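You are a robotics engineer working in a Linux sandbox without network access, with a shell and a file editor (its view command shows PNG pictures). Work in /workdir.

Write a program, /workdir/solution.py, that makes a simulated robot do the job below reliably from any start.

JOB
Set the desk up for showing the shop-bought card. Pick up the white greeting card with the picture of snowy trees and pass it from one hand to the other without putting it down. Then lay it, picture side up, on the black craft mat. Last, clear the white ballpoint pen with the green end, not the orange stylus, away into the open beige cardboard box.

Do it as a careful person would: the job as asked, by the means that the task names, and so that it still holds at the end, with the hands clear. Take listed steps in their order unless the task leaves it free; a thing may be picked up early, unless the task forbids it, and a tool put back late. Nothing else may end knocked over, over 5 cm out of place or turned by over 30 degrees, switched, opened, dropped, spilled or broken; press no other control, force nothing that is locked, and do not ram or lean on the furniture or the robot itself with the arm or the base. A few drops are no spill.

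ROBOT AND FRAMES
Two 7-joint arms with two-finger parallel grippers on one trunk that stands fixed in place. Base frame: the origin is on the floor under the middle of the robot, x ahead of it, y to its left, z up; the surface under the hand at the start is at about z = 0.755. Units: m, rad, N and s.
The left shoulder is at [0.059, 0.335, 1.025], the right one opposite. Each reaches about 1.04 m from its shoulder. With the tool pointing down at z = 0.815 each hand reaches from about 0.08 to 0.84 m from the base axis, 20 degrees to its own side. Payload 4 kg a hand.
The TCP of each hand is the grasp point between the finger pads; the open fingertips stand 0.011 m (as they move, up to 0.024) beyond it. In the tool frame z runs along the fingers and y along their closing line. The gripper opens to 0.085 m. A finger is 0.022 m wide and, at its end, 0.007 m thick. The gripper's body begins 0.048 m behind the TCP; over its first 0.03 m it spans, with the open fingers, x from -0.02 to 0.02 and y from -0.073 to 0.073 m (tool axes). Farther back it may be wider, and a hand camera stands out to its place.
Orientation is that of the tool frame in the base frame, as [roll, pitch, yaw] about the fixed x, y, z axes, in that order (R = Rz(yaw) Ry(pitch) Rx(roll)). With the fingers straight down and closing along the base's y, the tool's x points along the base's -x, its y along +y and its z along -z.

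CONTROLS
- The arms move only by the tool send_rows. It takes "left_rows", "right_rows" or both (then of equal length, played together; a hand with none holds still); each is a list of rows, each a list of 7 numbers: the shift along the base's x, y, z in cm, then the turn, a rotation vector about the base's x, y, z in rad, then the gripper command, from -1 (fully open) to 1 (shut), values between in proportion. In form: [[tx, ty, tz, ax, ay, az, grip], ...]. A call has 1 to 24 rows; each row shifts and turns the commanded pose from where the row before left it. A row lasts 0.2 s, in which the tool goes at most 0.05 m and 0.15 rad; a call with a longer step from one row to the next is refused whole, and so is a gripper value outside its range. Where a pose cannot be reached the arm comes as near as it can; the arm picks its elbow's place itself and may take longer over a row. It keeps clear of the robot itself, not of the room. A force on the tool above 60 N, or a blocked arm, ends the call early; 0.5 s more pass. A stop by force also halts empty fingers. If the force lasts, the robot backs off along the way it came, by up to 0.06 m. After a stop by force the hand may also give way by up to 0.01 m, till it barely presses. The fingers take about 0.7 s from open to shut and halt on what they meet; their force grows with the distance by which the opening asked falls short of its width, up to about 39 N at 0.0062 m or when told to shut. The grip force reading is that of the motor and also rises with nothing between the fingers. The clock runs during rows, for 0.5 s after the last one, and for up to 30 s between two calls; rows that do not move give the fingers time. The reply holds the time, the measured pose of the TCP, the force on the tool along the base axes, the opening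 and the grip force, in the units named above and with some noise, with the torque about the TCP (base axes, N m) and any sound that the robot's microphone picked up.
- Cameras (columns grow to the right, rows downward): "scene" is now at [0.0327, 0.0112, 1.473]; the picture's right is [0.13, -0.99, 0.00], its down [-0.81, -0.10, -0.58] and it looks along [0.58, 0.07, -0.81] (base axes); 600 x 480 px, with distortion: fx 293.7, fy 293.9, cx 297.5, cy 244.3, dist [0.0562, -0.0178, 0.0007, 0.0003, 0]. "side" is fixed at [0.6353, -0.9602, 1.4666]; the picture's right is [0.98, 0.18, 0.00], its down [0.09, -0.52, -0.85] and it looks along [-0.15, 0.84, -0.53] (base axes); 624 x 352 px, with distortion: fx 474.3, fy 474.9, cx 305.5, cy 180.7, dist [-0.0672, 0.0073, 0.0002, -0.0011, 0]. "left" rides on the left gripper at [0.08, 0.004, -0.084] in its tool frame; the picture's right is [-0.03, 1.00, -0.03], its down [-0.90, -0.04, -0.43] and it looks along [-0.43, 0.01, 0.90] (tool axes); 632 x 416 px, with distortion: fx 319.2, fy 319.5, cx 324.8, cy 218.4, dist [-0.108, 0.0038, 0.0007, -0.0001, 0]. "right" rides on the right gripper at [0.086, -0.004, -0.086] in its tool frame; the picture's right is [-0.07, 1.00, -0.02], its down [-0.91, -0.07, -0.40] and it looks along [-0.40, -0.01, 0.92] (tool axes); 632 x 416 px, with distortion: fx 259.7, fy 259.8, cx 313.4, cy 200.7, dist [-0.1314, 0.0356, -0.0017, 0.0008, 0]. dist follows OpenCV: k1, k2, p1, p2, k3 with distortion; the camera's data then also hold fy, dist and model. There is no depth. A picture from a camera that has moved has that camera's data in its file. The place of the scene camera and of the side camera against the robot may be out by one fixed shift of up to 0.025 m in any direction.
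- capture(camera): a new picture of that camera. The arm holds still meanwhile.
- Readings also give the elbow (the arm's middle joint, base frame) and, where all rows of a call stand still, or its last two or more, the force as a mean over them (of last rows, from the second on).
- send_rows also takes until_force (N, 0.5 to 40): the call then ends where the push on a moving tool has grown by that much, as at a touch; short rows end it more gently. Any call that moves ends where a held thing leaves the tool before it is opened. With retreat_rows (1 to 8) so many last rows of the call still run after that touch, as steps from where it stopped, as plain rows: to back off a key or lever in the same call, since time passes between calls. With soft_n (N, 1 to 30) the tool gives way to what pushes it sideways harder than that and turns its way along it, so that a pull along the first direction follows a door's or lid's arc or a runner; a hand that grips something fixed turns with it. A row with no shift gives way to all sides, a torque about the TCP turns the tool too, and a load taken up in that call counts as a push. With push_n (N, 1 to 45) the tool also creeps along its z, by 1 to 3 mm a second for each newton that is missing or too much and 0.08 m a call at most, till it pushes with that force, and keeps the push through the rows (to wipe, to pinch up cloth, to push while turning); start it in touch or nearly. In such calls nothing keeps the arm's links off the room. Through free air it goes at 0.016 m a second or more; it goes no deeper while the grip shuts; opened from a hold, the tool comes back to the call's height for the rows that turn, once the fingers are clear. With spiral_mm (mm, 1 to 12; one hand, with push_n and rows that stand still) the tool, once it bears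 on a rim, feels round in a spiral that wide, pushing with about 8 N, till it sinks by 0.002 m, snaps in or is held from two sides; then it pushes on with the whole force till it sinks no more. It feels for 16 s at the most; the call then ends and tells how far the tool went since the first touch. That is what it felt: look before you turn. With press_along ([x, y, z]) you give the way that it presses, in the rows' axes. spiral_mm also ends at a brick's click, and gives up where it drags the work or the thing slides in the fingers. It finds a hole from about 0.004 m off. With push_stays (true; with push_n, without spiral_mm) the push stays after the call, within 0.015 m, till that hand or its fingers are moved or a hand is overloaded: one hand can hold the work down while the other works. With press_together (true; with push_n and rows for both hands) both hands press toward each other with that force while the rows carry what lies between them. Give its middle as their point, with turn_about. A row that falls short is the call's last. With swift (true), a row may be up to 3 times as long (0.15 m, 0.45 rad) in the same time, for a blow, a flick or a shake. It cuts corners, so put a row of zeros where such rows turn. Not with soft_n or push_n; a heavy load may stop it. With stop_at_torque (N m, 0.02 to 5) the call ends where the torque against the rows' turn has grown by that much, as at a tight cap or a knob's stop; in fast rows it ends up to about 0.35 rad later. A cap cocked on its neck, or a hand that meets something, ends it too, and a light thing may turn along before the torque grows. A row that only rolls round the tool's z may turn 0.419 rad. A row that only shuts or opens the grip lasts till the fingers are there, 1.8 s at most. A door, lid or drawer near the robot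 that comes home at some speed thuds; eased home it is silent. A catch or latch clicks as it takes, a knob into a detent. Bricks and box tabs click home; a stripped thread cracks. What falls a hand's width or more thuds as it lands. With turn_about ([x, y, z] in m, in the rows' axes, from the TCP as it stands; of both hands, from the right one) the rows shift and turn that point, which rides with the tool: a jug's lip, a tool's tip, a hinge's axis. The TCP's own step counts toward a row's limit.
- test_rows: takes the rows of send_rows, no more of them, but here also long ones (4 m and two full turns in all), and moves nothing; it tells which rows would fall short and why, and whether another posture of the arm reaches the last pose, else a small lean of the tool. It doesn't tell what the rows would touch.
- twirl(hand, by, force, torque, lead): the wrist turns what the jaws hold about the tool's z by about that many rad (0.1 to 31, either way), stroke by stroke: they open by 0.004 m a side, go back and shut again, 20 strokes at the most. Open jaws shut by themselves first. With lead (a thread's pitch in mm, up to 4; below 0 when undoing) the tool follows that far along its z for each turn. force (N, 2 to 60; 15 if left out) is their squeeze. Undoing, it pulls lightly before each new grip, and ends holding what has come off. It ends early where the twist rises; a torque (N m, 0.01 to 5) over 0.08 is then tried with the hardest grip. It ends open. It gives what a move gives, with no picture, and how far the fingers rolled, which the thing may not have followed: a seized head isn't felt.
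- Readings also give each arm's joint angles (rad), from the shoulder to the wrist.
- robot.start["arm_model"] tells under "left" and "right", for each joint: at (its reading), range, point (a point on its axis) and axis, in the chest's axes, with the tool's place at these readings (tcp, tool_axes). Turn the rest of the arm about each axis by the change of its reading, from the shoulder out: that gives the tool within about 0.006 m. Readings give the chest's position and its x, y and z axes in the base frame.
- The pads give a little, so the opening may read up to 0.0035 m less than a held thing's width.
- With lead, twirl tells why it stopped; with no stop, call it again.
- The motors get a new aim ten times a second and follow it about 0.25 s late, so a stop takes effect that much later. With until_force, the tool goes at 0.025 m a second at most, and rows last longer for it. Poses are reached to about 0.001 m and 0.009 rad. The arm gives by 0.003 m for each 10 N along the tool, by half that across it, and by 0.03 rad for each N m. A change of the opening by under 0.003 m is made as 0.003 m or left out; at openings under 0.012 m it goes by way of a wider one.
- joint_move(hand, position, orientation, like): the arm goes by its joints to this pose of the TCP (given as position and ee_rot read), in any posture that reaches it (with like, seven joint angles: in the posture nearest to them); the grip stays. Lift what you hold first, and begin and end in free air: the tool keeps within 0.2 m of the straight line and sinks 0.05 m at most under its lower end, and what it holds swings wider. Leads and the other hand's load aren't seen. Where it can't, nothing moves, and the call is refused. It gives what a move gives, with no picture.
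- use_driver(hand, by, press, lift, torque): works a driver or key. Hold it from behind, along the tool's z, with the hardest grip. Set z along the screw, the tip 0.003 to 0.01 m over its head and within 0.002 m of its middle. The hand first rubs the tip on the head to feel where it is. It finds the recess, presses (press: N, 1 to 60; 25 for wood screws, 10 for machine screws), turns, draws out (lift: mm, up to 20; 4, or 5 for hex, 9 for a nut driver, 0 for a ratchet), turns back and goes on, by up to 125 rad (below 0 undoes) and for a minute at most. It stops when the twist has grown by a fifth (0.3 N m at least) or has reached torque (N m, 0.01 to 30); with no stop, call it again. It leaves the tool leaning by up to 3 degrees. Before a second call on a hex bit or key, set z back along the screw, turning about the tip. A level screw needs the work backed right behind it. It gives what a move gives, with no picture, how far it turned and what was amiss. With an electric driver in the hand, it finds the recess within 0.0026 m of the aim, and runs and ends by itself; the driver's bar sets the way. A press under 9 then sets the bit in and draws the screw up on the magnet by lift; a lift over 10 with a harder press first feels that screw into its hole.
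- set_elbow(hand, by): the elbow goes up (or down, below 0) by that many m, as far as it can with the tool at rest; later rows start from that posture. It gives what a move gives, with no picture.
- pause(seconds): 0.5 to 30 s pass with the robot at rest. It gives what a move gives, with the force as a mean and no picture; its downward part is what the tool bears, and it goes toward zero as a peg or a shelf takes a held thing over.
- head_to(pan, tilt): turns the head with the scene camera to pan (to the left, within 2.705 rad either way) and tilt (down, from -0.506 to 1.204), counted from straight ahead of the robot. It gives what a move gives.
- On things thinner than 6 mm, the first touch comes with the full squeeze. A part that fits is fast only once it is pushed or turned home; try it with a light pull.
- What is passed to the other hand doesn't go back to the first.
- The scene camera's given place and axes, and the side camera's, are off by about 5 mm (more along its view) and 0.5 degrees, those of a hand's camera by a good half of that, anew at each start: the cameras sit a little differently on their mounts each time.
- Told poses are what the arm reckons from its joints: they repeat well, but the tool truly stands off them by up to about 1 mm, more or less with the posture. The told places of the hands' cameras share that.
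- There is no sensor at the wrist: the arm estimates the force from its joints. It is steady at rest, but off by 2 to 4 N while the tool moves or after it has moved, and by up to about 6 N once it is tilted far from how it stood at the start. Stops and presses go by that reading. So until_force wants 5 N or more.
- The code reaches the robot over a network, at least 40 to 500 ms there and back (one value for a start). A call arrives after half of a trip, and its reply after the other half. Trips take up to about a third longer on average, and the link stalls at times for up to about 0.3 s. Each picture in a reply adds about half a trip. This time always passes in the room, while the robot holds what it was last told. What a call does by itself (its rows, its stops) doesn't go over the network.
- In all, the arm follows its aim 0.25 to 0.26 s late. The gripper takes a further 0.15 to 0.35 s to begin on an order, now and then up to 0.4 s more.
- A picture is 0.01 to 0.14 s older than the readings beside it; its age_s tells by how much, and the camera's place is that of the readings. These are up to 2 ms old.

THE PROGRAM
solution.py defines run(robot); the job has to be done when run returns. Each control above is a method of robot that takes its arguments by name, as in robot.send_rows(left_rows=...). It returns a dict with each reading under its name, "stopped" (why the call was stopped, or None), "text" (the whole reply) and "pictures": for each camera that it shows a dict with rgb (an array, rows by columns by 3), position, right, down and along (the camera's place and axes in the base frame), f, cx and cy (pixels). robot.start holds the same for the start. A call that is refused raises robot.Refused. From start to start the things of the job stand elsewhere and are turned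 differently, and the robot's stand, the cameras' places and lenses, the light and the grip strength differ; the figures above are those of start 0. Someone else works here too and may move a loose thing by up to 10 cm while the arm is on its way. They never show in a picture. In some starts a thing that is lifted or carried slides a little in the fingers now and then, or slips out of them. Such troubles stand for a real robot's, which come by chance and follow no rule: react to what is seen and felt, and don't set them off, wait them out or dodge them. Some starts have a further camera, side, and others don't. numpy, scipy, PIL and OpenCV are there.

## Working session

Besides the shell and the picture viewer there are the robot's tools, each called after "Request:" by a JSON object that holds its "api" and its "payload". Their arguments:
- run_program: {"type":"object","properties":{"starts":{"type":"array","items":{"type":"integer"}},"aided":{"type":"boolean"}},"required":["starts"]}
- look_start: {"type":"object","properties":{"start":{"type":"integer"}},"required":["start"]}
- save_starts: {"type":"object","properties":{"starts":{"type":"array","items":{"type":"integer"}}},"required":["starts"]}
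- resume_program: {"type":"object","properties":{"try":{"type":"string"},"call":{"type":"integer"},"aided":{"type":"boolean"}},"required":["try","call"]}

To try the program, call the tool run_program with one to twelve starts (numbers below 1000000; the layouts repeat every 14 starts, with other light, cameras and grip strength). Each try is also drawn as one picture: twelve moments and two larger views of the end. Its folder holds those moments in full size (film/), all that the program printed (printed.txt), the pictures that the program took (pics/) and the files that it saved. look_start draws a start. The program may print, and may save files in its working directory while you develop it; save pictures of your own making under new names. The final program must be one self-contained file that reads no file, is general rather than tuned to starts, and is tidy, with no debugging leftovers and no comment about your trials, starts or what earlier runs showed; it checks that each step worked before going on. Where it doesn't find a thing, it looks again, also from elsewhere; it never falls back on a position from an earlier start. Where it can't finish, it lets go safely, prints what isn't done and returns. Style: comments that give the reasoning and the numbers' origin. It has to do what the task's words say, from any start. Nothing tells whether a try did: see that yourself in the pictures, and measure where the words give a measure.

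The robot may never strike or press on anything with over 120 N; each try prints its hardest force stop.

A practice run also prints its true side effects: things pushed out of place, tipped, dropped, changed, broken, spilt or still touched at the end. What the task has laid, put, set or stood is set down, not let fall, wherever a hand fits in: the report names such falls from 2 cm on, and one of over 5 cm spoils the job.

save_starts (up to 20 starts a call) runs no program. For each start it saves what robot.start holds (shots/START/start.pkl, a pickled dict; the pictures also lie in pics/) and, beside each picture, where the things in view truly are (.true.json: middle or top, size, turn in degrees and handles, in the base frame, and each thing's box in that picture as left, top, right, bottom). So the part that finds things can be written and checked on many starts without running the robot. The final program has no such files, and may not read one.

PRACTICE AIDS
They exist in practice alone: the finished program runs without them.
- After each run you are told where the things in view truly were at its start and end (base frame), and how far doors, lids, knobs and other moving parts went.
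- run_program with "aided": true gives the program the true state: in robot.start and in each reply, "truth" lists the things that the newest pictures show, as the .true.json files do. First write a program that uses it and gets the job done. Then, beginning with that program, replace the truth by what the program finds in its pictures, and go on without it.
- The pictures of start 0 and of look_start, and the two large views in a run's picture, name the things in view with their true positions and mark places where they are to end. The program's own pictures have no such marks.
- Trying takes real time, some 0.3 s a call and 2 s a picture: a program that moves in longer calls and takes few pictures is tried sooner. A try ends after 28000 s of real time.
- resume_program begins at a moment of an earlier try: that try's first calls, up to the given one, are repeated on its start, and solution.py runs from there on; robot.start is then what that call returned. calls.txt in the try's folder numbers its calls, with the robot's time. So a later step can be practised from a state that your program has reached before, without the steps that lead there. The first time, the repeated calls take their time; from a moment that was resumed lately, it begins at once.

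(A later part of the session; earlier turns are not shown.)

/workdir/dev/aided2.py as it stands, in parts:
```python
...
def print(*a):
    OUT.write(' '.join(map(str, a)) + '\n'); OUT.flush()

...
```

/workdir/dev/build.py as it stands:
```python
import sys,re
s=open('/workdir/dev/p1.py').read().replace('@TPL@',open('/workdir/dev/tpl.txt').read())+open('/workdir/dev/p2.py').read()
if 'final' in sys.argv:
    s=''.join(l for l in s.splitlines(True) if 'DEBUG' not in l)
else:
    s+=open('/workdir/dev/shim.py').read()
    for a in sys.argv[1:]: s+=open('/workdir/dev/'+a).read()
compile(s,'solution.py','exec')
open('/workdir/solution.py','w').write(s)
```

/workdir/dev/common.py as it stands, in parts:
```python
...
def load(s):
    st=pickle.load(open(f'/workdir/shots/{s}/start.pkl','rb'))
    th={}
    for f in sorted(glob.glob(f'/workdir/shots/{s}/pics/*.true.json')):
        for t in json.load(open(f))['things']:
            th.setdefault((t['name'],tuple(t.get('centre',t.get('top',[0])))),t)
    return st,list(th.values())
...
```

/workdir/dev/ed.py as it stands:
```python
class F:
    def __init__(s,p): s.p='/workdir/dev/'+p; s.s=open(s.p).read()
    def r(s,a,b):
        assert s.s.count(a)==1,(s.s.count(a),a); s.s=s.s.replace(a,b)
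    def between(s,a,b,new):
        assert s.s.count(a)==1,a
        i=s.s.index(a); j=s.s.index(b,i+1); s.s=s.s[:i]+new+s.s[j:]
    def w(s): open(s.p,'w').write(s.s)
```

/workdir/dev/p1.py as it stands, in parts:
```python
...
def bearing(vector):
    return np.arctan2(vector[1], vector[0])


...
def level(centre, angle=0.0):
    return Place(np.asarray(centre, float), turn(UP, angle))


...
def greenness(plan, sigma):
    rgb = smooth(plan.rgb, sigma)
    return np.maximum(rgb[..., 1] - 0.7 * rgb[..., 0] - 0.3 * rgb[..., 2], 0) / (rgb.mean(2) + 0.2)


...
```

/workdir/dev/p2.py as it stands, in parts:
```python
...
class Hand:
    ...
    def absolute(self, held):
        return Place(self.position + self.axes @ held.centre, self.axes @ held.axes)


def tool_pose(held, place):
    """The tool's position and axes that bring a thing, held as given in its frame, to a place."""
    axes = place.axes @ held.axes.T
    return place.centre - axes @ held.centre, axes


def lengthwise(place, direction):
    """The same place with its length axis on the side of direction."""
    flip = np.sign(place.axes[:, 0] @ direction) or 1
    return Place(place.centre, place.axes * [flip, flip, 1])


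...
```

```bash
cd /workdir/dev && python3 - <<'E'
from common import *
print({tuple(np.round(load(s)[0]['chest position'],2)) for s in range(20)})
print(np.round([[load(s)[0][h+'_position'][2] for s in range(20)] for h in ('left','right')],2).min(1))
E
cat > e10.py <<'E'
from ed import F
f=F('p1.py')
f.r("    # The print correlates by 0.8 and more, other things by up to about 0.5.\n",
    "    # Two dark streaks alone would match the trunks, which is half; the branches must match too.\n")
f.r('''    # From the head the pen is three pixels wide: the cone loses its colour, and other things
    # match by up to 0.7, the pen by 0.85. From close by these figures are 0.55 and 0.75.
''','''    # From the head's height the pen is three pixels wide and the cone loses its colour, so the
    # shape has to fit better. From close by, glints and the metal tip stay unexplained.
''')
f.r("    # The box rates above 0.4 either way; other things about half of that.\n","")
f.r("    return level(centre, angle) if score > 0.27 else None\n","    # Low enough for a box with one wall hidden: that alone takes off about half of the rating.\n    return level(centre, angle) if score > 0.27 else None\n")
f.r('''    for sign in (greenness(plan, 0.002 / step), dark / 8):
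        # What goes on to 0.02 m from its middle, as a sheet or a seam does, is no spot.
        alone = sign - 3 * cv2.filter2D(sign, -1, ring / ring.sum())
        spots = (sign == maximum_filter(sign, int(0.012 / step) | 1)) & (alone > 0.02)
''','''    # A spot has to be 2 % greener or 16 % darker than its ground, which is above the grain.
    for trait, least in ((greenness(plan, 0.002 / step), 0.02), (dark, 0.16)):
        # What goes on to 0.02 m from its middle, as a sheet or a seam does, is no spot.
        alone = trait - 3 * cv2.filter2D(trait, -1, ring / ring.sum())
        spots = (trait == maximum_filter(trait, int(0.012 / step) | 1)) & (alone > least)
''')
f.w()
f=F('p2.py')
f.r('''        for degrees in range(int(np.clip(np.degrees(bearing(card.axes[:, 0])) % 360 - 40, 35, 60)), 61):
''','''        wanted = np.clip(np.degrees(bearing(card.axes[:, 0])) % 360 - 40, 35, 60)
        for degrees in np.linspace(wanted, 60, 11):
''')
f.r('''        position, axes = tool_pose(self.held, lengthwise(place, hand.absolute(self.held).axes[:, 0]))
''','''        place = lengthwise(place, hand.absolute(self.held).axes[:, 0])
        position, axes = tool_pose(self.held, place)
''')
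f.w()
E
python3 e10.py; python3 build.py final; cd ..; wc -l solution.py; awk 'length>100{print FILENAME": "FNR": "length}' solution.py; python3 -m pyflakes solution.py 2>&1 | head; sed -n '/^# -* the job/,$p' solution.py
```

```text
{(np.float64(0.0), np.float64(-0.0), np.float64(1.02))}
[1.02 1.03]
1187 solution.py
python3.13: No module named pyflakes
# ----------------------------------------------------------------------------------- the job

PASS, LAY, CLEAR = ("pass the card from hand to hand", "lay the card on the mat",
                    "put the pen in the box")
MOST_SETBACKS = 10

DESK_GUESS = 0.755  # the given height of the work; the true one is found by touch
TRAVEL = 0.19  # a level hand (0.073 m to each side) this high clears the 0.1 m pen pot
PINCH_DEPTH = 0.027  # of the fingertips on the card, which overhangs the pot by 0.05 m
PINCH_GAP = 0.04  # leaves 0.02 m above and below the card, and the knuckles off the desk
SKEW = radians(20)  # the laying hand comes this much from the front, which spares its reach
LEAN = radians(22)  # of the card as it meets the mat: the gripper clears, the card does not skid
PEN_LOOK = 0.13  # from this height a pen moved by 0.1 m is still in the picture
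BOX_LOOK = 0.23  # from this height the whole box shows beside the fingers
OVER_RIM = BOX_HEIGHT + FINGER_TIP + 0.008  # upright fingers this high clear the box
PEN_GAP = 0.028  # leaves 0.009 m beside the pen, twice the error of a hand's camera


class Job:
    def __init__(self, robot):
        self.rig = Rig(robot)
        self.hands = self.left, self.right = Hand(self.rig, "left"), Hand(self.rig, "right")
        self.to_do = [PASS, LAY, CLEAR]
        self.setbacks = 0
        self.desk = DESK_GUESS
        self.mat = self.spot = self.box = None
        self.held = None  # the load's place in the frame of the hand that holds it
        self.origin = None  # where the load was taken from
        self.pen_handled = False

    @property
    def holder(self):
        return next((hand for hand in self.hands if hand.holds), None)

    def varied(self, degrees):
        """A viewing angle that changes with each setback, to get round a glare or a shadow."""
        return radians(degrees + (0, 10, -7)[self.setbacks % 3])

    def ahead(self, camera_bearing, length):
        """A shift for an upright hand, whose camera sees little beyond its own foot."""
        return (length + (0, 0.015, -0.01)[self.setbacks % 3]) * heading(camera_bearing)

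    def withdraw(self, hand):
        with suppress(Trouble):  # from a joint's limit only the move by joints gets away
            hand.rise_to(self.desk + TRAVEL)
        hand.park()

    def search(self, name, find, height):
        """What find makes of the first view that shows the thing: the head's, then the hands'."""
        work_area = level([0.33, 0, self.desk + height]), 0.62  # as far out as the hands can work
        for hand in self.hands:
            self.withdraw(hand)
        for pan, tilt in ((0.05, 50), (-0.4, 46), (0.45, 46)):
            self.rig.call("head_to", pan=pan, tilt=self.varied(tilt))
            found = find(self.rig.look("scene"), *work_area)
            if found:
                return found
        # A hand's camera takes in about 0.4 by 0.5 m of the desk from 0.28 m.
        for hand, x, y in ((self.left, 0.55, 0.05), (self.right, 0.6, -0.25),
                           (self.left, 0.5, 0.35), (self.left, 0.72, 0.1),
                           (self.right, 0.42, -0.05), (self.left, 0.45, 0.6)):
            axes = hand.pointing(-hand.side * radians(30), self.varied(72))
            found = find(hand.look_at(np.array([x, y, self.desk]), axes, 0.28), *work_area)
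            hand.park()
            if found:
                return found
        raise Trouble(f"{name} was not found")

    def survey(self):
        """Find the mat and its bare part, at the height felt there."""
        def mat_and_spot(view, *area):
            mat = find_mat(view, *area)
            spot = mat and find_free_spot(view, mat, MAT_LENGTH + 0.04, MAT_WIDTH + 0.04, 0.6)
            return spot and (mat, spot)

        mat, spot = self.search("the mat", mat_and_spot, MAT_THICKNESS)
        if not self.spot:
            self.desk = self.feel_height(spot.centre) - MAT_THICKNESS
        self.mat, self.spot = (Place(at_height(place.centre, self.desk + MAT_THICKNESS), place.axes)
                               for place in (mat, spot))

    def feel_height(self, point):
        hand = self.left
        axes = hand.pointing(radians(-20), radians(70))  # upright, it would not reach the mat
        hand.follow([(point - FINGER_TIP * axes[:, 2] + height * UP, axes, 0)
                     for height in (0.15, 0.03)])
        # The force estimate may jump in free air, but not twice at one height.
        first = hand.touch_down(point[2] - 0.04)
        hand.go(hand.position + 0.005 * UP)
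        second = hand.touch_down(point[2] - 0.04)
        if not (first and second and abs(first - second) < 0.002):
            raise Trouble("the mat was not felt")
        return second - 0.001  # the leaning fingers touch with an edge, 1 mm below their middle

    def measure_card(self, hand, card):
        """The card's place from two close views.

        The camera's mounting error turns with the hand while the card stays, so two views from
        different dips give both.
        """
        seen, equations = [], []
        hand.camera_error = np.zeros(3)
        for dip in (68, 28):
            axes = hand.pointing(-hand.side * radians(45), self.varied(dip))
            card = find_card(hand.look_at(card.centre, axes, 0.2, -0.01), card, 0.13)
            if not card:
                raise Trouble("the card did not show from close by")
            seen.append(card.centre)
            equations.append(np.hstack([np.eye(3), hand.axes]))
        # Along the axis of the turn the two cannot be told apart; there the error counts as none.
        equations.append(np.hstack([np.zeros((3, 3)), 0.1 * np.eye(3)]))
        equations, values = np.vstack(equations), np.concatenate([*seen, np.zeros(3)])
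        solution = np.linalg.lstsq(equations, values, rcond=None)[0]
        # A mounting error of some 5 mm cannot account for more than these differences.
        if distance(*seen) > 0.012 or distance(equations @ solution, values) > 0.003:
            raise Trouble("the two views of the card disagree")
        hand.camera_error = solution[3:]
        return Place(solution[:3], card.axes)

    def card_from_head(self, card):
        """Where in the card's plane the head sees its middle; or None if a hand hides it."""
        view = self.rig.look("scene")
        seen = find_card(view, card, 0.14)
        return seen and Place(view.onto(seen.centre, card), seen.axes)

    def pick_card(self):
        hand = self.right
        card = self.measure_card(hand, self.search("the card", find_card, 0.06))
        if card.centre[2] < self.desk + 0.07:  # the lower knuckle would meet the desk
            raise Trouble("the card lies too low for a finger to get under it")
        card = lengthwise(card, heading(radians(95)))  # the pinch is at the end on the right
        # From the front right, clear of what stands further right, at about 40 degrees to the
        # card; but more from the side if the arm would have to fold up for that.
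        wanted = np.clip(np.degrees(bearing(card.axes[:, 0])) % 360 - 40, 35, 60)
        for degrees in np.linspace(wanted, 60, 11):
            axes = hand.pointing(radians(degrees), 0)
            position = pinch_position(card, axes)
            if hand.stretch(position, axes) > ARM_FOLDED:
                break
        # The level hand sees the card edge on, so the head watches that it stays where it was.
        before = self.card_from_head(card)
        hand.lift_elbow()
        hand.go(at_height(position - 0.08 * axes[:, 2], self.desk + TRAVEL), axes, PINCH_GAP)
        hand.lift_elbow()
        for short, step in ((0.08, 0.025), (0, 0.012)):
            hand.go(position - short * axes[:, 2], axes, PINCH_GAP, step=step)
            now = self.card_from_head(card)
            if before and now and distance(before.centre, now.centre) > 0.008:
                raise Trouble("the card has moved")
        hand.grip(0)
        if not hand.holds or hand.width > 0.003:
            hand.grip(PINCH_GAP)
            raise Trouble("the fingers missed the card")
        self.origin = Place(at_height(card.centre, hand.position[2]), card.axes)
        self.held = hand.relative(self.origin)

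    def see_held_card(self, holder, view):
        """Measure anew how the card sits in the fingers, in whose middle plane it has to lie."""
        expected = holder.absolute(self.held)
        card = find_card(view, expected, 0.08)
        if not card:
            raise Trouble("the card did not show in the hand")
        card = lengthwise(Place(view.onto(card.centre, expected), card.axes), expected.axes[:, 0])
        self.held = holder.relative(card)
        return card

    def pass_card(self):
        giver, taker = self.right, self.left
        giver.rise_to(self.desk + TRAVEL)
        # Both hands point inward alike, toward the mat's side, with the wrists at ease 0.52 m out.
        grip_angle = bearing(self.held.axes[2])
        inward = np.pi / 2 + (grip_angle - SKEW) / 2
        offered = level([0.52 + TOOL_LENGTH * np.cos(inward), 0.6 * self.spot.centre[1],
                         self.desk + TRAVEL], inward - grip_angle)
        giver.go(*tool_pose(self.held, offered), step=0.03)
        axes = taker.pointing(bearing(-offered.axes[:, 0]) + SKEW, self.varied(40))
        card = self.see_held_card(giver, taker.look_at(offered.centre, axes, 0.19, -0.01))
        axes = taker.pointing(bearing(-card.axes[:, 0]) + SKEW, 0)
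        position = (card.centre + (CARD_LENGTH / 2 - PINCH_DEPTH) * card.axes[:, 0]
                    - FINGER_TIP * axes[:, 2])
        taker.go(position - 0.06 * axes[:, 2], axes, PINCH_GAP)
        taker.lift_elbow()
        taker.go(position, axes, step=0.012)
        taker.grip(0)
        if not taker.holds:
            raise Trouble("the second hand missed the card")
        self.held = taker.relative(card)
        self.to_do.remove(PASS)
        giver.grip(PINCH_GAP)
        giver.back_off(0.09)

    def leaning(self, angle, lift=0.0):
        """The pose of the tool that leans the held card on its free end over the spot."""
        axes = turn(-self.spot.axes[:, 1], angle) @ self.spot.axes
        centre = self.spot.centre + CARD_LENGTH / 2 * (axes[:, 0] - self.spot.axes[:, 0])
        return tool_pose(self.held, Place(centre + lift * UP, axes))

    def bring_card(self, hand):
        hand.follow([(*self.leaning(LEAN, lift), 0) for lift in (0.09, 0.02)], step=0.025)

    def lay_card(self):
        hand, watcher = self.left, self.right
        # Hold the card out of the way while the free hand looks where the mat is bare.
        aside = at_height(self.spot.centre, self.desk + TRAVEL) + [-0.12, 0.17, 0]
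        hand.rise_to(aside[2])
        hand.go(*tool_pose(self.held, Place(aside, self.spot.axes)), step=0.03)
        hand.lift_elbow()
        axes = watcher.pointing(radians(45), self.varied(52))
        before = watcher.look_at(self.spot.centre, axes, 0.33, -0.01)
        # 0.06 m all round take in the head camera's error and the rim wanted round the card.
        # At a later attempt the best there is will do, even if a corner comes to lie on a tag.
        spot = find_free_spot(before, self.spot, CARD_LENGTH + 0.12, CARD_WIDTH + 0.12,
                              0.8 if self.setbacks else 0.93)
        if not spot:
            self.mat = None
            raise Trouble("the bare part of the mat is no longer there")
        self.spot = spot
        self.bring_card(hand)
        after = watcher.look()
        if not stayed(before, after, self.mat, MAT_LENGTH, MAT_WIDTH):
            self.mat = None
            raise Trouble("the mat has moved")
        # Card and spot are seen from one pose, so that the camera's error drops out.
        self.see_held_card(hand, after)
        self.let_card_down(hand)

    def let_card_down(self, hand):
        """Stand the card's free end on the mat, open, and lower its other end on the lower finger.

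        The hand steepens as it sinks, which keeps its knuckles up while its tip reaches the mat.
        """
        first, last, gap = LEAN, radians(40), 0.035
        hand.go(*self.leaning(first, 0.0005), step=0.006)
        back, hinge = self.spot.axes[:, 0], -self.spot.axes[:, 1]
        along, across, _ = (FINGER_TIP * UP - self.held.centre) @ self.held.axes
        foot = self.spot.centre - CARD_LENGTH / 2 * back - across * hinge

        def under_edge(card_angle, hand_angle, overlap):
            """The waypoint at which the card's end rests that far up the lower finger."""
            edge = foot + CARD_LENGTH * turn(hinge, card_angle) @ back
            tip = edge + turn(hinge, hand_angle) @ (gap / 2 * UP - overlap * back)
            axes = self.leaning(hand_angle)[1]
            return tip - FINGER_TIP * axes[:, 2], axes, gap

        depth = CARD_LENGTH / 2 - along
        overlap = 0.75 * depth
        # The finger ends 0.006 m up: its skewed corner takes 0.002 m, the paper on the mat 0.001.
        edge_height = 0.006 + FINGER_THICKNESS * np.cos(last) + overlap * np.sin(last)
        stages = np.linspace([first, first + radians(3), depth],
                             [np.arcsin(edge_height / CARD_LENGTH), last, overlap], 12)
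        hand.follow([under_edge(*stages[0])], step=0.004)
        hand.follow([under_edge(*stage) for stage in stages[1:]])
        hand.go(hand.position + (overlap + 0.012) * back, step=0.003)
        hand.go(hand.position + 0.1 * UP - 0.06 * hand.axes[:, 2])

    def check_card(self):
        """The print has to show flat on the mat; only the picture side has it."""
        hand = self.right
        axes = hand.pointing(radians(45), self.varied(52))
        view = hand.look_at(self.spot.centre, axes, 0.33, -0.01)
        card = find_card(view, self.spot, 0.15)
        if not card or mat_round_card(view, card) < 0.5:
            raise Trouble("the card does not lie on the mat")
        self.to_do.remove(LAY)

    def measure_pen(self, hand, pen):
        """The pen's place from two looks on the way down, which have to agree."""
        def seen():
            found = find_pen(hand.look(), pen, 0.2)
            if not found:
                raise Trouble("the pen did not show from close by")
            return found

        # From the cone's side the camera can watch the cone while the pen is carried, but the
        # wrist turns only 175 degrees each way, of which the elbow's swing may take 35.
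        camera = bearing(pen.axes[:, 0])
        if abs(hand.twist(pen.centre, camera)) > radians(140):
            camera += np.pi
        hand.hover(pen.centre + PEN_LOOK * UP + self.ahead(camera, 0.03), camera)
        pen = seen()
        camera = nearest_half_turn(bearing(pen.axes[:, 0]), camera)
        foot = pen.centre + self.ahead(camera, 0.02)
        hand.go(foot + PEN_LOOK * UP, hand.upright(camera), 0.05)  # wide enough to see between
        if hand.go(at_height(foot, self.desk + OVER_RIM), step=0.005, until_force=7):
            raise Trouble("something is in the way to the pen")
        last = seen()
        if distance(last.centre, pen.centre) > 0.012:
            raise Trouble("the pen has moved")
        return last

    def locate_box(self):
        self.box = self.search("the box", find_box, BOX_HEIGHT)

    def reaches_box(self, hand):
        return hand.reaches_down(self.box.centre + (BOX_LOOK + 0.05) * UP)

    def pen_grip(self, pen):
        """The pen's middle or, if the box's wall is too near for the knuckles, another point."""
        def worth(along):
            room = outside(pen.centre + along * pen.axes[:, 0], self.box, BOX_LENGTH, BOX_WIDTH)
            # At the rim's height the knuckles stand out by 0.05 m; the head errs by up to 0.03.
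            return min(room, 0.08) - 0.15 * abs(along)

        return pen.centre + max((-0.04, -0.02, 0, 0.02, 0.035), key=worth) * pen.axes[:, 0]

    def pick_pen(self):
        pen = self.search("the pen", find_pen, PEN_RADIUS)
        hand = max(self.hands, key=lambda h: (h.reaches_down(pen.centre + PEN_LOOK * UP),
                                              self.reaches_box(h)))
        pen = self.measure_pen(hand, pen)
        axes = hand.upright(nearest_half_turn(bearing(pen.axes[:, 0]), bearing(hand.axes[:, 0])))
        hand.go(at_height(self.pen_grip(pen), self.desk + OVER_RIM), axes, PEN_GAP, step=0.01)
        floor = hand.touch_down(self.desk - 0.005)
        if floor and floor > self.desk + 1.5 * PEN_RADIUS:
            raise Trouble("the fingers did not get down beside the pen")
        hand.go(hand.position + 0.001 * UP)  # the fingertips advance by as much as they shut
        hand.grip(0)
        if not PEN_RADIUS < hand.width < 3.5 * PEN_RADIUS:  # the barrel, or the barrel and clip
            hand.grip(PEN_GAP)
            raise Trouble("the fingers missed the pen")
        self.origin, self.held, self.pen_handled = pen, hand.relative(pen), True

    def see_held_pen(self, hand, view):
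        """Measure by its cone how far the pen has slid along itself."""
        pen = hand.absolute(self.held)
        cone = Place(pen.centre + PEN_CONE * pen.axes[:, 0], pen.axes)
        plan = Plan(view, cone, 0.1, 0.012, 0.001)
        green = smooth(greenness(plan, 1), 6)  # as broad as the cone, so that its middle is highest
        if self.held.axes[0, 0] > 0 and green.max() > 0.03:
            slid = (plan.points[peak(green)] - cone.centre) @ pen.axes[:, 0]
            self.held = hand.relative(Place(pen.centre + slid * pen.axes[:, 0], pen.axes))

    def measure_box(self, hand):
        """Look down till the box shows about where it is aimed at, and so whole; gives the view."""
        for _ in range(4):
            aim = self.box
            camera = nearest_half_turn(bearing(aim.axes[:, 0]), hand.side * radians(10))
            hand.hover(aim.centre + BOX_LOOK * UP + self.ahead(camera, 0.045), camera)
            view = hand.look()
            self.box = find_box(view, aim, 0.13, close=True)
            if not self.box:
                break
            if distance(self.box.centre, aim.centre) < 0.02:
                return view
        raise Trouble("the box did not show from close by")

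    def approach_box(self, hand):
        """Bring the pen to just above the box, which the head watches while the hand hides it."""
        self.rig.call("head_to", pan=0.6 * bearing(self.box.centre), tilt=radians(55))
        earlier = None
        for _ in range(3):
            self.measure_box(hand)
            before = self.rig.look("scene")
            hand.go(self.box.centre + 0.05 * UP)
            if stayed(before, self.rig.look("scene"), self.box, BOX_LENGTH, BOX_WIDTH):
                return
            # Measured twice at one place, it did not move: the arm was in the head's way.
            if earlier and distance(earlier.centre, self.box.centre) < 0.015:
                return
            earlier = self.box
        raise Trouble("the box keeps moving")

    def set_pen_down(self, hand, place, floor):
        """Lower the pen over a place till the fingers stand on what is there, and let go."""
        place = lengthwise(place, hand.absolute(self.held).axes[:, 0])
        position, axes = tool_pose(self.held, place)
        hand.go(at_height(position, self.desk + OVER_RIM + 0.01), axes)
        blocked = hand.go(at_height(position, floor + FINGER_TIP + 0.01), step=0.005, until_force=7)
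        if blocked or not hand.touch_down(floor - 0.01):
            raise Trouble("the pen did not come down where it should")
        hand.grip(PEN_GAP)
        hand.rise_to(self.desk + 0.13)

    def put_pen(self):
        hand = self.holder
        hand.rise_to(self.desk + 0.13)
        if not self.reaches_box(hand):
            # Neither hand reached both pen and box: leave the pen where the other gets at it.
            between = level([0.45, 0, self.desk])
            relay = self.search("room on the desk",
                                lambda view, *_: find_bare_desk(view, between, 0.15), 0)
            hand.hover(relay.centre + PEN_LOOK * UP, np.pi / 2)
            self.set_pen_down(hand, level(relay.centre, np.pi / 2), self.desk)
            self.pen_handled = False
            return
        self.approach_box(hand)
        self.see_held_pen(hand, hand.look())
        self.set_pen_down(hand, self.box, self.desk + BOX_FLOOR)

    def check_pen(self):
        """Both ends of the pen have to show within the box's walls."""
        self.pen_handled = False
        hand = max(self.hands, key=lambda h: (self.reaches_box(h),
                                              -distance(h.position, self.box.centre)))
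        view = self.measure_box(hand)
        floor = level(at_height(self.box.centre, self.desk + BOX_FLOOR + PEN_RADIUS))
        pen = find_pen(view, floor, 0.2)
        if not pen or any(outside(pen.centre + end * PEN_LENGTH * pen.axes[:, 0],
                                  self.box, BOX_LENGTH, BOX_WIDTH) for end in (-0.4, 0.4)):
            raise Trouble("the pen does not lie in the box")
        self.to_do.remove(CLEAR)

    def next_step(self):
        """Chosen by what is done and what is held, so that any setback leads to the right step."""
        if not self.mat:
            return self.survey
        if PASS in self.to_do:
            return self.pass_card if self.holder else self.pick_card
        if LAY in self.to_do:
            return self.lay_card if self.holder else self.check_card
        if not self.box:
            return self.locate_box
        if self.holder:
            return self.put_pen
        return self.check_pen if self.pen_handled else self.pick_pen

    def clear_hands(self):
        """Take the empty hands away, first along their fingers, which may straddle something."""
        self.rig.call("pause", seconds=0.5)  # lets fingers that have lost their load shut
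        for hand in self.hands:
            if not hand.holds:
                with suppress(Trouble):
                    if hand.position[2] < self.desk + TRAVEL + 0.01:
                        hand.grip(max(hand.gap, PEN_GAP))
                        hand.back_off(0.08)
                    self.withdraw(hand)

    def put_back(self, hand):
        """Set the hand's load down where it is known to lie safely."""
        if PASS in self.to_do:
            position, axes = tool_pose(self.held, self.origin)
            hand.go(at_height(position, self.desk + TRAVEL), axes, step=0.03)
            hand.go(position, step=0.005, until_force=7)
            hand.grip(PINCH_GAP)
        elif LAY in self.to_do:
            self.bring_card(hand)
            self.let_card_down(hand)
        else:
            hand.rise_to(self.desk + 0.13)
            self.set_pen_down(hand, self.origin, self.desk)

    def do(self):
        while self.to_do and self.setbacks < MOST_SETBACKS:
            try:
                self.next_step()()
            except Trouble as trouble:
                print(f"Setback: {trouble}.")
                self.setbacks += 1
                self.box = None  # a shifted box may be behind any setback
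                self.clear_hands()
        if self.holder:
            with suppress(Trouble):
                self.put_back(self.holder)
        self.clear_hands()
        print("Not done: " + "; ".join(self.to_do) + "." if self.to_do else "The job is done.")


def run(robot):
    Job(robot).do()
```

```bash
cd /workdir && wc -l solution.py && sed -n 1,420p solution.py
```

```text
1187 solution.py
"""Pass the snowy-trees card from hand to hand, lay it on the craft mat, put the pen in the box.

The card is too thin to be taken by its edges, so a level hand pinches it by its faces where it
overhangs its support. The other hand takes the opposite end, stands the free end on the mat and
lets the held end down on its lower finger. The pen is taken from above.

All things are found in pictures resampled on the plane in which they lie, where they have their
true size and shape. Units are m, rad and N; places are in the base frame.
"""
from collections import namedtuple
from contextlib import suppress

import cv2
import numpy as np
from numpy import radians
from scipy.ndimage import maximum_filter, maximum_filter1d
from scipy.optimize import minimize
from scipy.spatial.transform import Rotation

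UP = np.array([0.0, 0.0, 1.0])

# Sizes of the things: a 7 x 5 inch card, an 18 x 12 inch mat, a click pen and a shallow carton.
CARD_LENGTH, CARD_WIDTH = 0.178, 0.127
MAT_LENGTH, MAT_WIDTH, MAT_THICKNESS = 0.457, 0.305, 0.003
PEN_LENGTH, PEN_RADIUS, PEN_CONE = 0.140, 0.0046, 0.053  # the last: from its middle to the cone
BOX_LENGTH, BOX_WIDTH, BOX_HEIGHT, BOX_FLOOR = 0.215, 0.148, 0.060, 0.004

# The card's picture in cells of 4 mm: branches, two trunks, snow and a line of text. A digit
# tells how much darker than the paper a cell is, in steps of 4 %.
CELL = 0.004
CARD_PICTURE = """
2323323333333666549575366464323345555654446
2233344543244554436764365565442235556653345
2443334443234443345546553465432233356433345
35544443333455333452464234665323344542..133
3455432443345664433.37524333444324443211113
1134433333564566663125424423554444443345443
..12122455453344453136544233442113443556455
2233134443444443554348864466341112456565445
3444442343434445565567995375456565348555444
3433343445555556454556993195367754456434344
4333335333442445434656994396556633556212333
2343345334333445443454995496454422365223444
1234444333244455531242897593445543237522354
3223543235433453111211697594144654328721146
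3234443346433563.52..1499494143423357972134
344543432443346411...1399496.12121111974213
3344333223454421.....1199498....1.1..592311
21324533333453..1....11995991..1111..294332
..111322325441...11222399599433332223496465
..11112111743..........894794..111111166324
..........211......111167448711111111133223
...................111.54226711111111111121
..............11111141.121.2621111111111121
.............1111111211111..111111111111111
......21211.31212112.2121213131131213111111
......11212121111.11.1121212111121212111111
........................................111
........................................111
..........................................1
...........................................
"""
# As log brightness, so that the strength of the light drops out; the first row is the bottom.
PRINT = np.log(1 - 0.04 * np.float32([[int(digit) for digit in row.replace(".", "0")]
                                      for row in CARD_PICTURE.split()[::-1]]))

# A thing's middle and its axes as columns: along its length, across it, and its upward normal.
Place = namedtuple("Place", "centre axes")


# ---------------------------------------------------------------------------------- geometry

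def heading(angle):
    return np.array([np.cos(angle), np.sin(angle), 0.0])


def bearing(vector):
    return np.arctan2(vector[1], vector[0])


def turn(axis, angle):
    return Rotation.from_rotvec(np.asarray(axis) * angle).as_matrix()


def distance(a, b):
    return float(np.linalg.norm(np.subtract(a, b)))


def nearest_half_turn(angle, wanted):
    """The one of angle and its opposite that lies nearer to wanted."""
    return wanted + (angle - wanted + np.pi / 2) % np.pi - np.pi / 2


class View:
    """One picture with its camera."""

    def __init__(self, picture):
        self.eye = np.array(picture["position"], float)
        self.axes = np.array([picture["right"], picture["down"], picture["along"]], float)
        self.focal = picture["f"], picture.get("fy", picture["f"])
        self.middle = picture["cx"], picture["cy"]
        self.distortion = picture.get("dist", np.zeros(5))
        # The white desk fills most of the bright part of any view. Dividing by its colour takes
        # out the camera's exposure and cast: the desk becomes about (1, 1, 1).
        rgb = np.asarray(picture["rgb"], np.float32)
        grey = rgb.mean(2)
        low, high = np.percentile(grey, [80, 97])
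        self.rgb = rgb / np.maximum(np.median(rgb[(grey >= low) & (grey <= high)], axis=0), 1)

    def colours(self, points):
        """The colours at a grid of points, and which of the points are in the picture."""
        seen = (points - self.eye) @ self.axes.T
        depth = np.maximum(seen[..., 2], 1e-3)
        x, y = seen[..., 0] / depth, seen[..., 1] / depth
        r2 = x * x + y * y
        k1, k2, p1, p2, k3 = self.distortion
        radial = 1 + r2 * (k1 + r2 * (k2 + r2 * k3))
        u = self.middle[0] + self.focal[0] * (x * radial + 2 * p1 * x * y + p2 * (r2 + 2 * x * x))
        v = self.middle[1] + self.focal[1] * (y * radial + 2 * p2 * x * y + p1 * (r2 + 2 * y * y))
        # Far off the axis the lens polynomial folds back into the picture.
        unfolded = (r2 < 4) & (1 + r2 * (3 * k1 + r2 * (5 * k2 + r2 * 7 * k3)) > 0.15)
        rows, columns = self.rgb.shape[:2]
        inside = unfolded & (u >= 0) & (v >= 0) & (u <= columns - 1) & (v <= rows - 1)
        u, v = (np.where(inside, w, -9).astype(np.float32) for w in (u, v))
        return cv2.remap(self.rgb, u, v, cv2.INTER_LINEAR), inside

    def onto(self, point, plane):
        """Where the line of sight through point meets the plane of a Place."""
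        ray, normal = point - self.eye, plane.axes[:, 2]
        return self.eye + ray * ((plane.centre - self.eye) @ normal) / (ray @ normal)


def grid(place, length, width, step):
    """Points round a Place: columns run along its length, rows across it."""
    along, across = ((np.arange(n) - (n - 1) / 2) * step
                     for n in (round(length / step), round(width / step)))
    return (place.centre + along[None, :, None] * place.axes[:, 0]
            + across[:, None, None] * place.axes[:, 1])


class Plan:
    """A view resampled on a grid."""

    def __init__(self, view, place, length, width, step):
        self.points = grid(place, length, width, step)
        self.rgb, self.inside = view.colours(self.points)
        self.grey = self.rgb.mean(2)


def level(centre, angle=0.0):
    return Place(np.asarray(centre, float), turn(UP, angle))


def peak(score):
    return np.unravel_index(np.argmax(score), score.shape)


def climb(score, stride):
    """The four numbers, starting from zeros, at which score is highest."""
    return minimize(lambda x: -score(x), np.zeros(4), method="Nelder-Mead",
                    options={"initial_simplex": np.vstack([np.zeros(4), stride * np.eye(4)]),
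                             "xatol": 0.05, "fatol": 1e-4, "maxfev": 300}).x


def smooth(image, sigma):
    return cv2.GaussianBlur(image, (0, 0), sigma)


def box_mean(image, columns, rows):
    return cv2.blur(np.float32(image), (int(columns) | 1, int(rows) | 1),
                    borderType=cv2.BORDER_CONSTANT)


def disc(diameter):
    return cv2.getStructuringElement(cv2.MORPH_ELLIPSE, (int(diameter) | 1,) * 2)


def well_inside(plan):
    """Leaves out the cells in which the picture's border would count as an edge."""
    return cv2.erode(np.uint8(plan.inside), disc(9))


# ---------------------------------------------------------------------------------- the card

def card_cells(view, place, columns, rows):
    """Log brightness in the print's cells, and which cells can be card at all.

    The print is nowhere darker than half its paper, and has next to no colour; what is black
    (fingers, mat) or coloured is left out of the comparison.
    """
    plan = Plan(view, place, columns * CELL, rows * CELL, CELL / 2)
    pale = plan.inside & (plan.grey > 0.35) & (np.ptp(plan.rgb, axis=2) < 0.4 * plan.grey)
    pale = cv2.erode(np.uint8(pale), np.ones((3, 3), np.uint8))
    grey, pale = (a.reshape(rows, 2, columns, 2).mean((1, 3), dtype=np.float32)
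                  for a in (plan.grey, pale))
    return np.log(grey + 0.01), np.float32(pale == 1)


def detail(image, known, sigma):
    """The image less its local mean (soft shadows), cut off at the print's own contrast."""
    mean = smooth(image * known, sigma) / (smooth(known, sigma) + 1e-6)
    return np.clip(image - mean, -0.3, 0.2) * known


def card_likeness(view, place):
    """Correlation of the card's print with what the view shows at this place."""
    image, known = card_cells(view, place, PRINT.shape[1], PRINT.shape[0])
    if known.mean() < 0.6:
        return 0.0
    a, b = detail(image, known, 2.5), detail(PRINT, known, 2.5)
    return float((a * b).sum() / np.sqrt((a * a).sum() * (b * b).sum() + 1e-9))


def fit_card(view, guess):
    """Shift, turn and range that match the print best, as (likeness, place)."""
    def varied(x):
        # A unit of each variable moves the card's rim by about 1 mm in the picture.
        centre = guess.centre + guess.axes[:, :2] @ x[:2] * 0.001
        return Place(centre + (centre - view.eye) * x[2] * 0.013,
                     guess.axes @ turn(UP, x[3] * 0.013))

    best = varied(climb(lambda x: card_likeness(view, varied(x)), 2.5))
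    return card_likeness(view, best), best


def find_card(view, near, radius):
    """The card, picture side up, parallel to and about in the plane of near; or None.

    Its range comes from its apparent size.
    """
    side = int(np.hypot(*PRINT.shape)) + 3 | 1
    cells = int(2 * radius / CELL) + side | 1
    middle = (np.array(PRINT.shape[::-1]) - 1) / 2
    pattern = detail(PRINT, np.ones_like(PRINT), 6)
    guesses = []
    # The match bears about 3 % of scale and 3 degrees, which gives the steps of the search.
    for scale in (0.94, 1.0, 1.06):
        centre = view.eye + (near.centre - view.eye) * scale
        image = detail(*card_cells(view, Place(centre, near.axes), cells, cells), 6)
        for degrees in range(0, 360, 6):
            warp = cv2.getRotationMatrix2D(tuple(middle), -degrees, 1)
            warp[:, 2] += side // 2 - middle
            outline = np.float32(cv2.warpAffine(np.ones_like(PRINT), warp, (side, side)) > 0.99)
            turned = cv2.warpAffine(pattern, warp, (side, side)) * outline
            energy = (turned * turned).sum()
            # The added tenth keeps the grain of a blank surface from matching.
            score = cv2.filter2D(image, -1, turned, borderType=cv2.BORDER_CONSTANT) / np.sqrt(
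                energy * (np.abs(cv2.filter2D(image * image, -1, outline)) + 0.1 * energy))
            row, column = peak(score)
            offset = near.axes[:, :2] @ (np.array([column, row]) - cells // 2) * CELL
            guesses.append((score[row, column],
                            Place(centre + offset, near.axes @ turn(UP, radians(degrees)))))
    guesses.sort(key=lambda guess: -guess[0])
    likeness, place = max((fit_card(view, guess) for _, guess in guesses[:6]),
                          key=lambda fit: fit[0])
    # Two dark streaks alone would match the trunks, which is half; the branches must match too.
    return place if likeness > 0.62 else None


# ----------------------------------------------------------------------------------- the mat

def black_patch(plan, step):
    """Mask of the bare mat in a plan: dark and without colour, its ruling smoothed away."""
    rgb = smooth(plan.rgb, 0.002 / step)
    black = plan.inside & (rgb.mean(2) < 0.4) & (np.ptp(rgb, axis=2) < 0.11)
    # Stains and glints are islands of a few square cm; the things lying on the mat are larger.
    _, labels, stats, _ = cv2.connectedComponentsWithStats(np.uint8(~black))
    return np.uint8(black | (stats[labels, cv2.CC_STAT_AREA] * step ** 2 < 0.0007))


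def find_mat(view, near, radius):
    """The black patch whose outline has about the mat's size; or None. Its length runs left."""
    step = 0.004
    plan = Plan(view, near, 2 * radius + MAT_WIDTH, 2 * radius + MAT_WIDTH, step)
    # Closing joins the strips of mat that show between the things on it.
    dark = cv2.morphologyEx(np.uint8(plan.inside & (plan.rgb.min(2) < 0.35)),
                            cv2.MORPH_CLOSE, disc(0.012 / step))
    dark = cv2.morphologyEx(dark, cv2.MORPH_OPEN, disc(0.02 / step))
    count, labels = cv2.connectedComponents(dark)
    black = black_patch(plan, step) > 0
    best, least = None, 0.25
    for label in range(1, count):
        bare = (labels == label) & black
        if bare.sum() * step ** 2 < 0.25 * MAT_LENGTH * MAT_WIDTH:
            continue
        (x, y), (a, b), degrees = cv2.minAreaRect(np.float32(plan.points[bare][:, :2]))
        misfit = max(abs(max(a, b) / MAT_LENGTH - 1), abs(min(a, b) / MAT_WIDTH - 1))
        if misfit < least:
            angle = nearest_half_turn(radians(degrees if a > b else degrees + 90), np.pi / 2)
            best, least = level([x, y, near.centre[2]], angle), misfit
    return best


def find_free_spot(view, near, length, width, least):
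    """Where in a rectangle the card has the most bare mat under and round it.

    None unless at least that share of what is under it is bare.
    """
    step = 0.002
    plan = Plan(view, near, length, width, step)
    bare = black_patch(plan, step)
    shares = [box_mean(bare, (CARD_LENGTH + 2 * rim) / step, (CARD_WIDTH + 2 * rim) / step)
              for rim in (0.0, 0.006, 0.012, 0.02)]
    best = peak(np.average(shares, axis=0, weights=[8, 4, 2, 1]))
    return Place(plan.points[best], near.axes) if shares[0][best] > least else None


def mat_round_card(view, card):
    """The share of bare mat in a band from 6 to 14 mm outside the card's edges."""
    step = 0.002
    bare = black_patch(Plan(view, card, CARD_LENGTH + 0.028, CARD_WIDTH + 0.028, step), step)
    band = np.ones(bare.shape, bool)
    band[4:-4, 4:-4] = False
    return bare[band].mean()


def stayed(before, after, place, length, width):
    """Whether two views from one pose show what is in a rectangle at one place.

    Its fine detail has to match better there than anywhere within 0.11 m, which it does even
    where a hand has come to cover half of it.
    """
    step, margin = 0.002, 55
    plans = (Plan(before, place, length, width, step),
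             Plan(after, place, length + 2 * margin * step, width + 2 * margin * step, step))
    old, new = (np.clip(smooth(plan.rgb, 1) - smooth(plan.rgb, 3), -0.02, 0.02) for plan in plans)
    match = cv2.matchTemplate(new, old, cv2.TM_CCORR)
    return distance(peak(match), (margin, margin)) * step < 0.007


# --------------------------------------------------------------------------- the pen and box

def greenness(plan, sigma):
    rgb = smooth(plan.rgb, sigma)
    return np.maximum(rgb[..., 1] - 0.7 * rgb[..., 0] - 0.3 * rgb[..., 2], 0) / (rgb.mean(2) + 0.2)


def cone_spots(plan, step):
    """The places of the plainest small spots that are green or, as green looks from afar, dark."""
    ring = np.uint8(disc(0.04 / step))
    ring[1:-1, 1:-1] &= 1 - disc(len(ring) - 2)
    grey = smooth(plan.grey, 0.003 / step)
    dark = cv2.morphologyEx(grey, cv2.MORPH_BLACKHAT, disc(0.02 / step)) * well_inside(plan)
    # A spot has to be 2 % greener or 16 % darker than its ground, which is above the grain.
    for trait, least in ((greenness(plan, 0.002 / step), 0.02), (dark, 0.16)):
        # What goes on to 0.02 m from its middle, as a sheet or a seam does, is no spot.
        alone = trait - 3 * cv2.filter2D(trait, -1, ring / ring.sum())
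        spots = (trait == maximum_filter(trait, int(0.012 / step) | 1)) & (alone > least)
        yield from plan.points[spots][np.argsort(-alone[spots])[:20]]


def pen_models(blur):
    """Least-squares models of a strip of 170 x 30 mm round the pen, as (rows, Q, R).

    First come ten terms for a ground whose shade varies smoothly. Then the barrel, the cone, the
    button, the two flanks (shadow) and their halves at the button's end (the clip lies on either
    side). Each model leaves out one margin, as the pen may lie against the mat or a wall.
    """
    y, x = np.mgrid[-14:15:2, -84:85:2]
    ground = [np.maximum(1 - abs(x - knot) / 42, 0) * slope
              for slope in (1, y / 14) for knot in range(-84, 85, 42)]
    barrel = (x > -61) & (x < 47) & (abs(y) < 3)
    cone = (x > 47) & (abs(y) < np.minimum((72 - x) / 3.5, 5))
    button = (x > -71) & (x < -61) & (abs(y) < 3)
    flanks = [(x > -61) & (x < end) & (abs(y - side) < 2) for end in (47, -20) for side in (-5, 5)]
    terms = ground + [smooth(np.float32(part), blur / 0.002)
                      for part in (barrel, cone, button, *flanks)]
    return [(rows, *np.linalg.qr(np.column_stack([term[rows].ravel() for term in terms])))
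            for rows in (slice(0, -4), slice(4, None))]


def pen_likeness(strip, q, r, least_green):
    """The share that the pen's parts explain of what the ground does not, if their colours suit."""
    weights = q.T @ strip.reshape(-1, 3)
    colours = np.linalg.solve(r, weights)
    barrel, cone, button = colours[10:13] + colours[:5].mean(0)
    white = barrel.mean() > 0.4 and np.ptp(barrel) < 0.25 * barrel.mean()
    green = cone.mean() < 0.6 * barrel.mean() and cone[1] - cone[0] > least_green
    if not (white and green and button.mean() < 0.88 * barrel.mean()):
        return 0.0
    ground, whole = ((q[:, :count] @ weights[:count]).reshape(strip.shape) for count in (10, None))
    # A tenth of the ground's own contrast counts as unexplained, or paper on the mat would pass.
    uneven = 0.1 * (ground - ground.mean((0, 1))) ** 2
    # The cone's third and the paler rest weigh alike, or any dark corner would pass.
    before, after = (np.add.reduceat(((strip - model) ** 2 + uneven).sum((0, 2)), [0, 57])
                     for model in (ground, whole))
    return 1 - (after / before).mean()


def find_pen(view, near, radius):
    """The white pen with the green cone, in the plane of near; or None.

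    Each small spot is tried as the cone. The stylus has orange bands and no green: it fails.
    """
    blur = 0.0018  # hides the lettering on the barrel
    pixel = distance(view.eye, near.centre) / view.focal[0]
    models = pen_models(np.hypot(blur, 0.6 * pixel))
    # From the head's height the pen is three pixels wide and the cone loses its colour, so the
    # shape has to fit better. From close by, glints and the metal tip stay unexplained.
    least_green, least = (-0.05, 0.76) if view.eye[2] - near.centre[2] > 0.5 else (0, 0.6)

    def likeness(pen, stretch):
        plan = Plan(view, Place(pen.centre, pen.axes * [stretch, 1, 1]), 0.170, 0.030, 0.002)
        if not plan.inside.all():
            return 0.0
        return max(pen_likeness(smooth(plan.rgb[rows], blur / 0.002), q, r, least_green)
                   for rows, q, r in models)

    def fit(cone):
        guess, stretch = max(((level(cone - PEN_CONE * stretch * heading(angle), angle), stretch)
                              for angle in radians(np.arange(0, 360, 2.5))
                              for stretch in (0.97, 1.03)), key=lambda pen: likeness(*pen))

        def varied(x):
            # A unit of each variable moves the pen's ends by about 1 mm.
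            return (Place(guess.centre + guess.axes[:, :2] @ x[:2] * 0.001,
                          guess.axes @ turn(UP, x[2] * 0.015)),
                    np.clip(stretch + x[3] * 0.015, 0.9, 1.1))

        best = varied(climb(lambda x: likeness(*varied(x)), 1.5))
```

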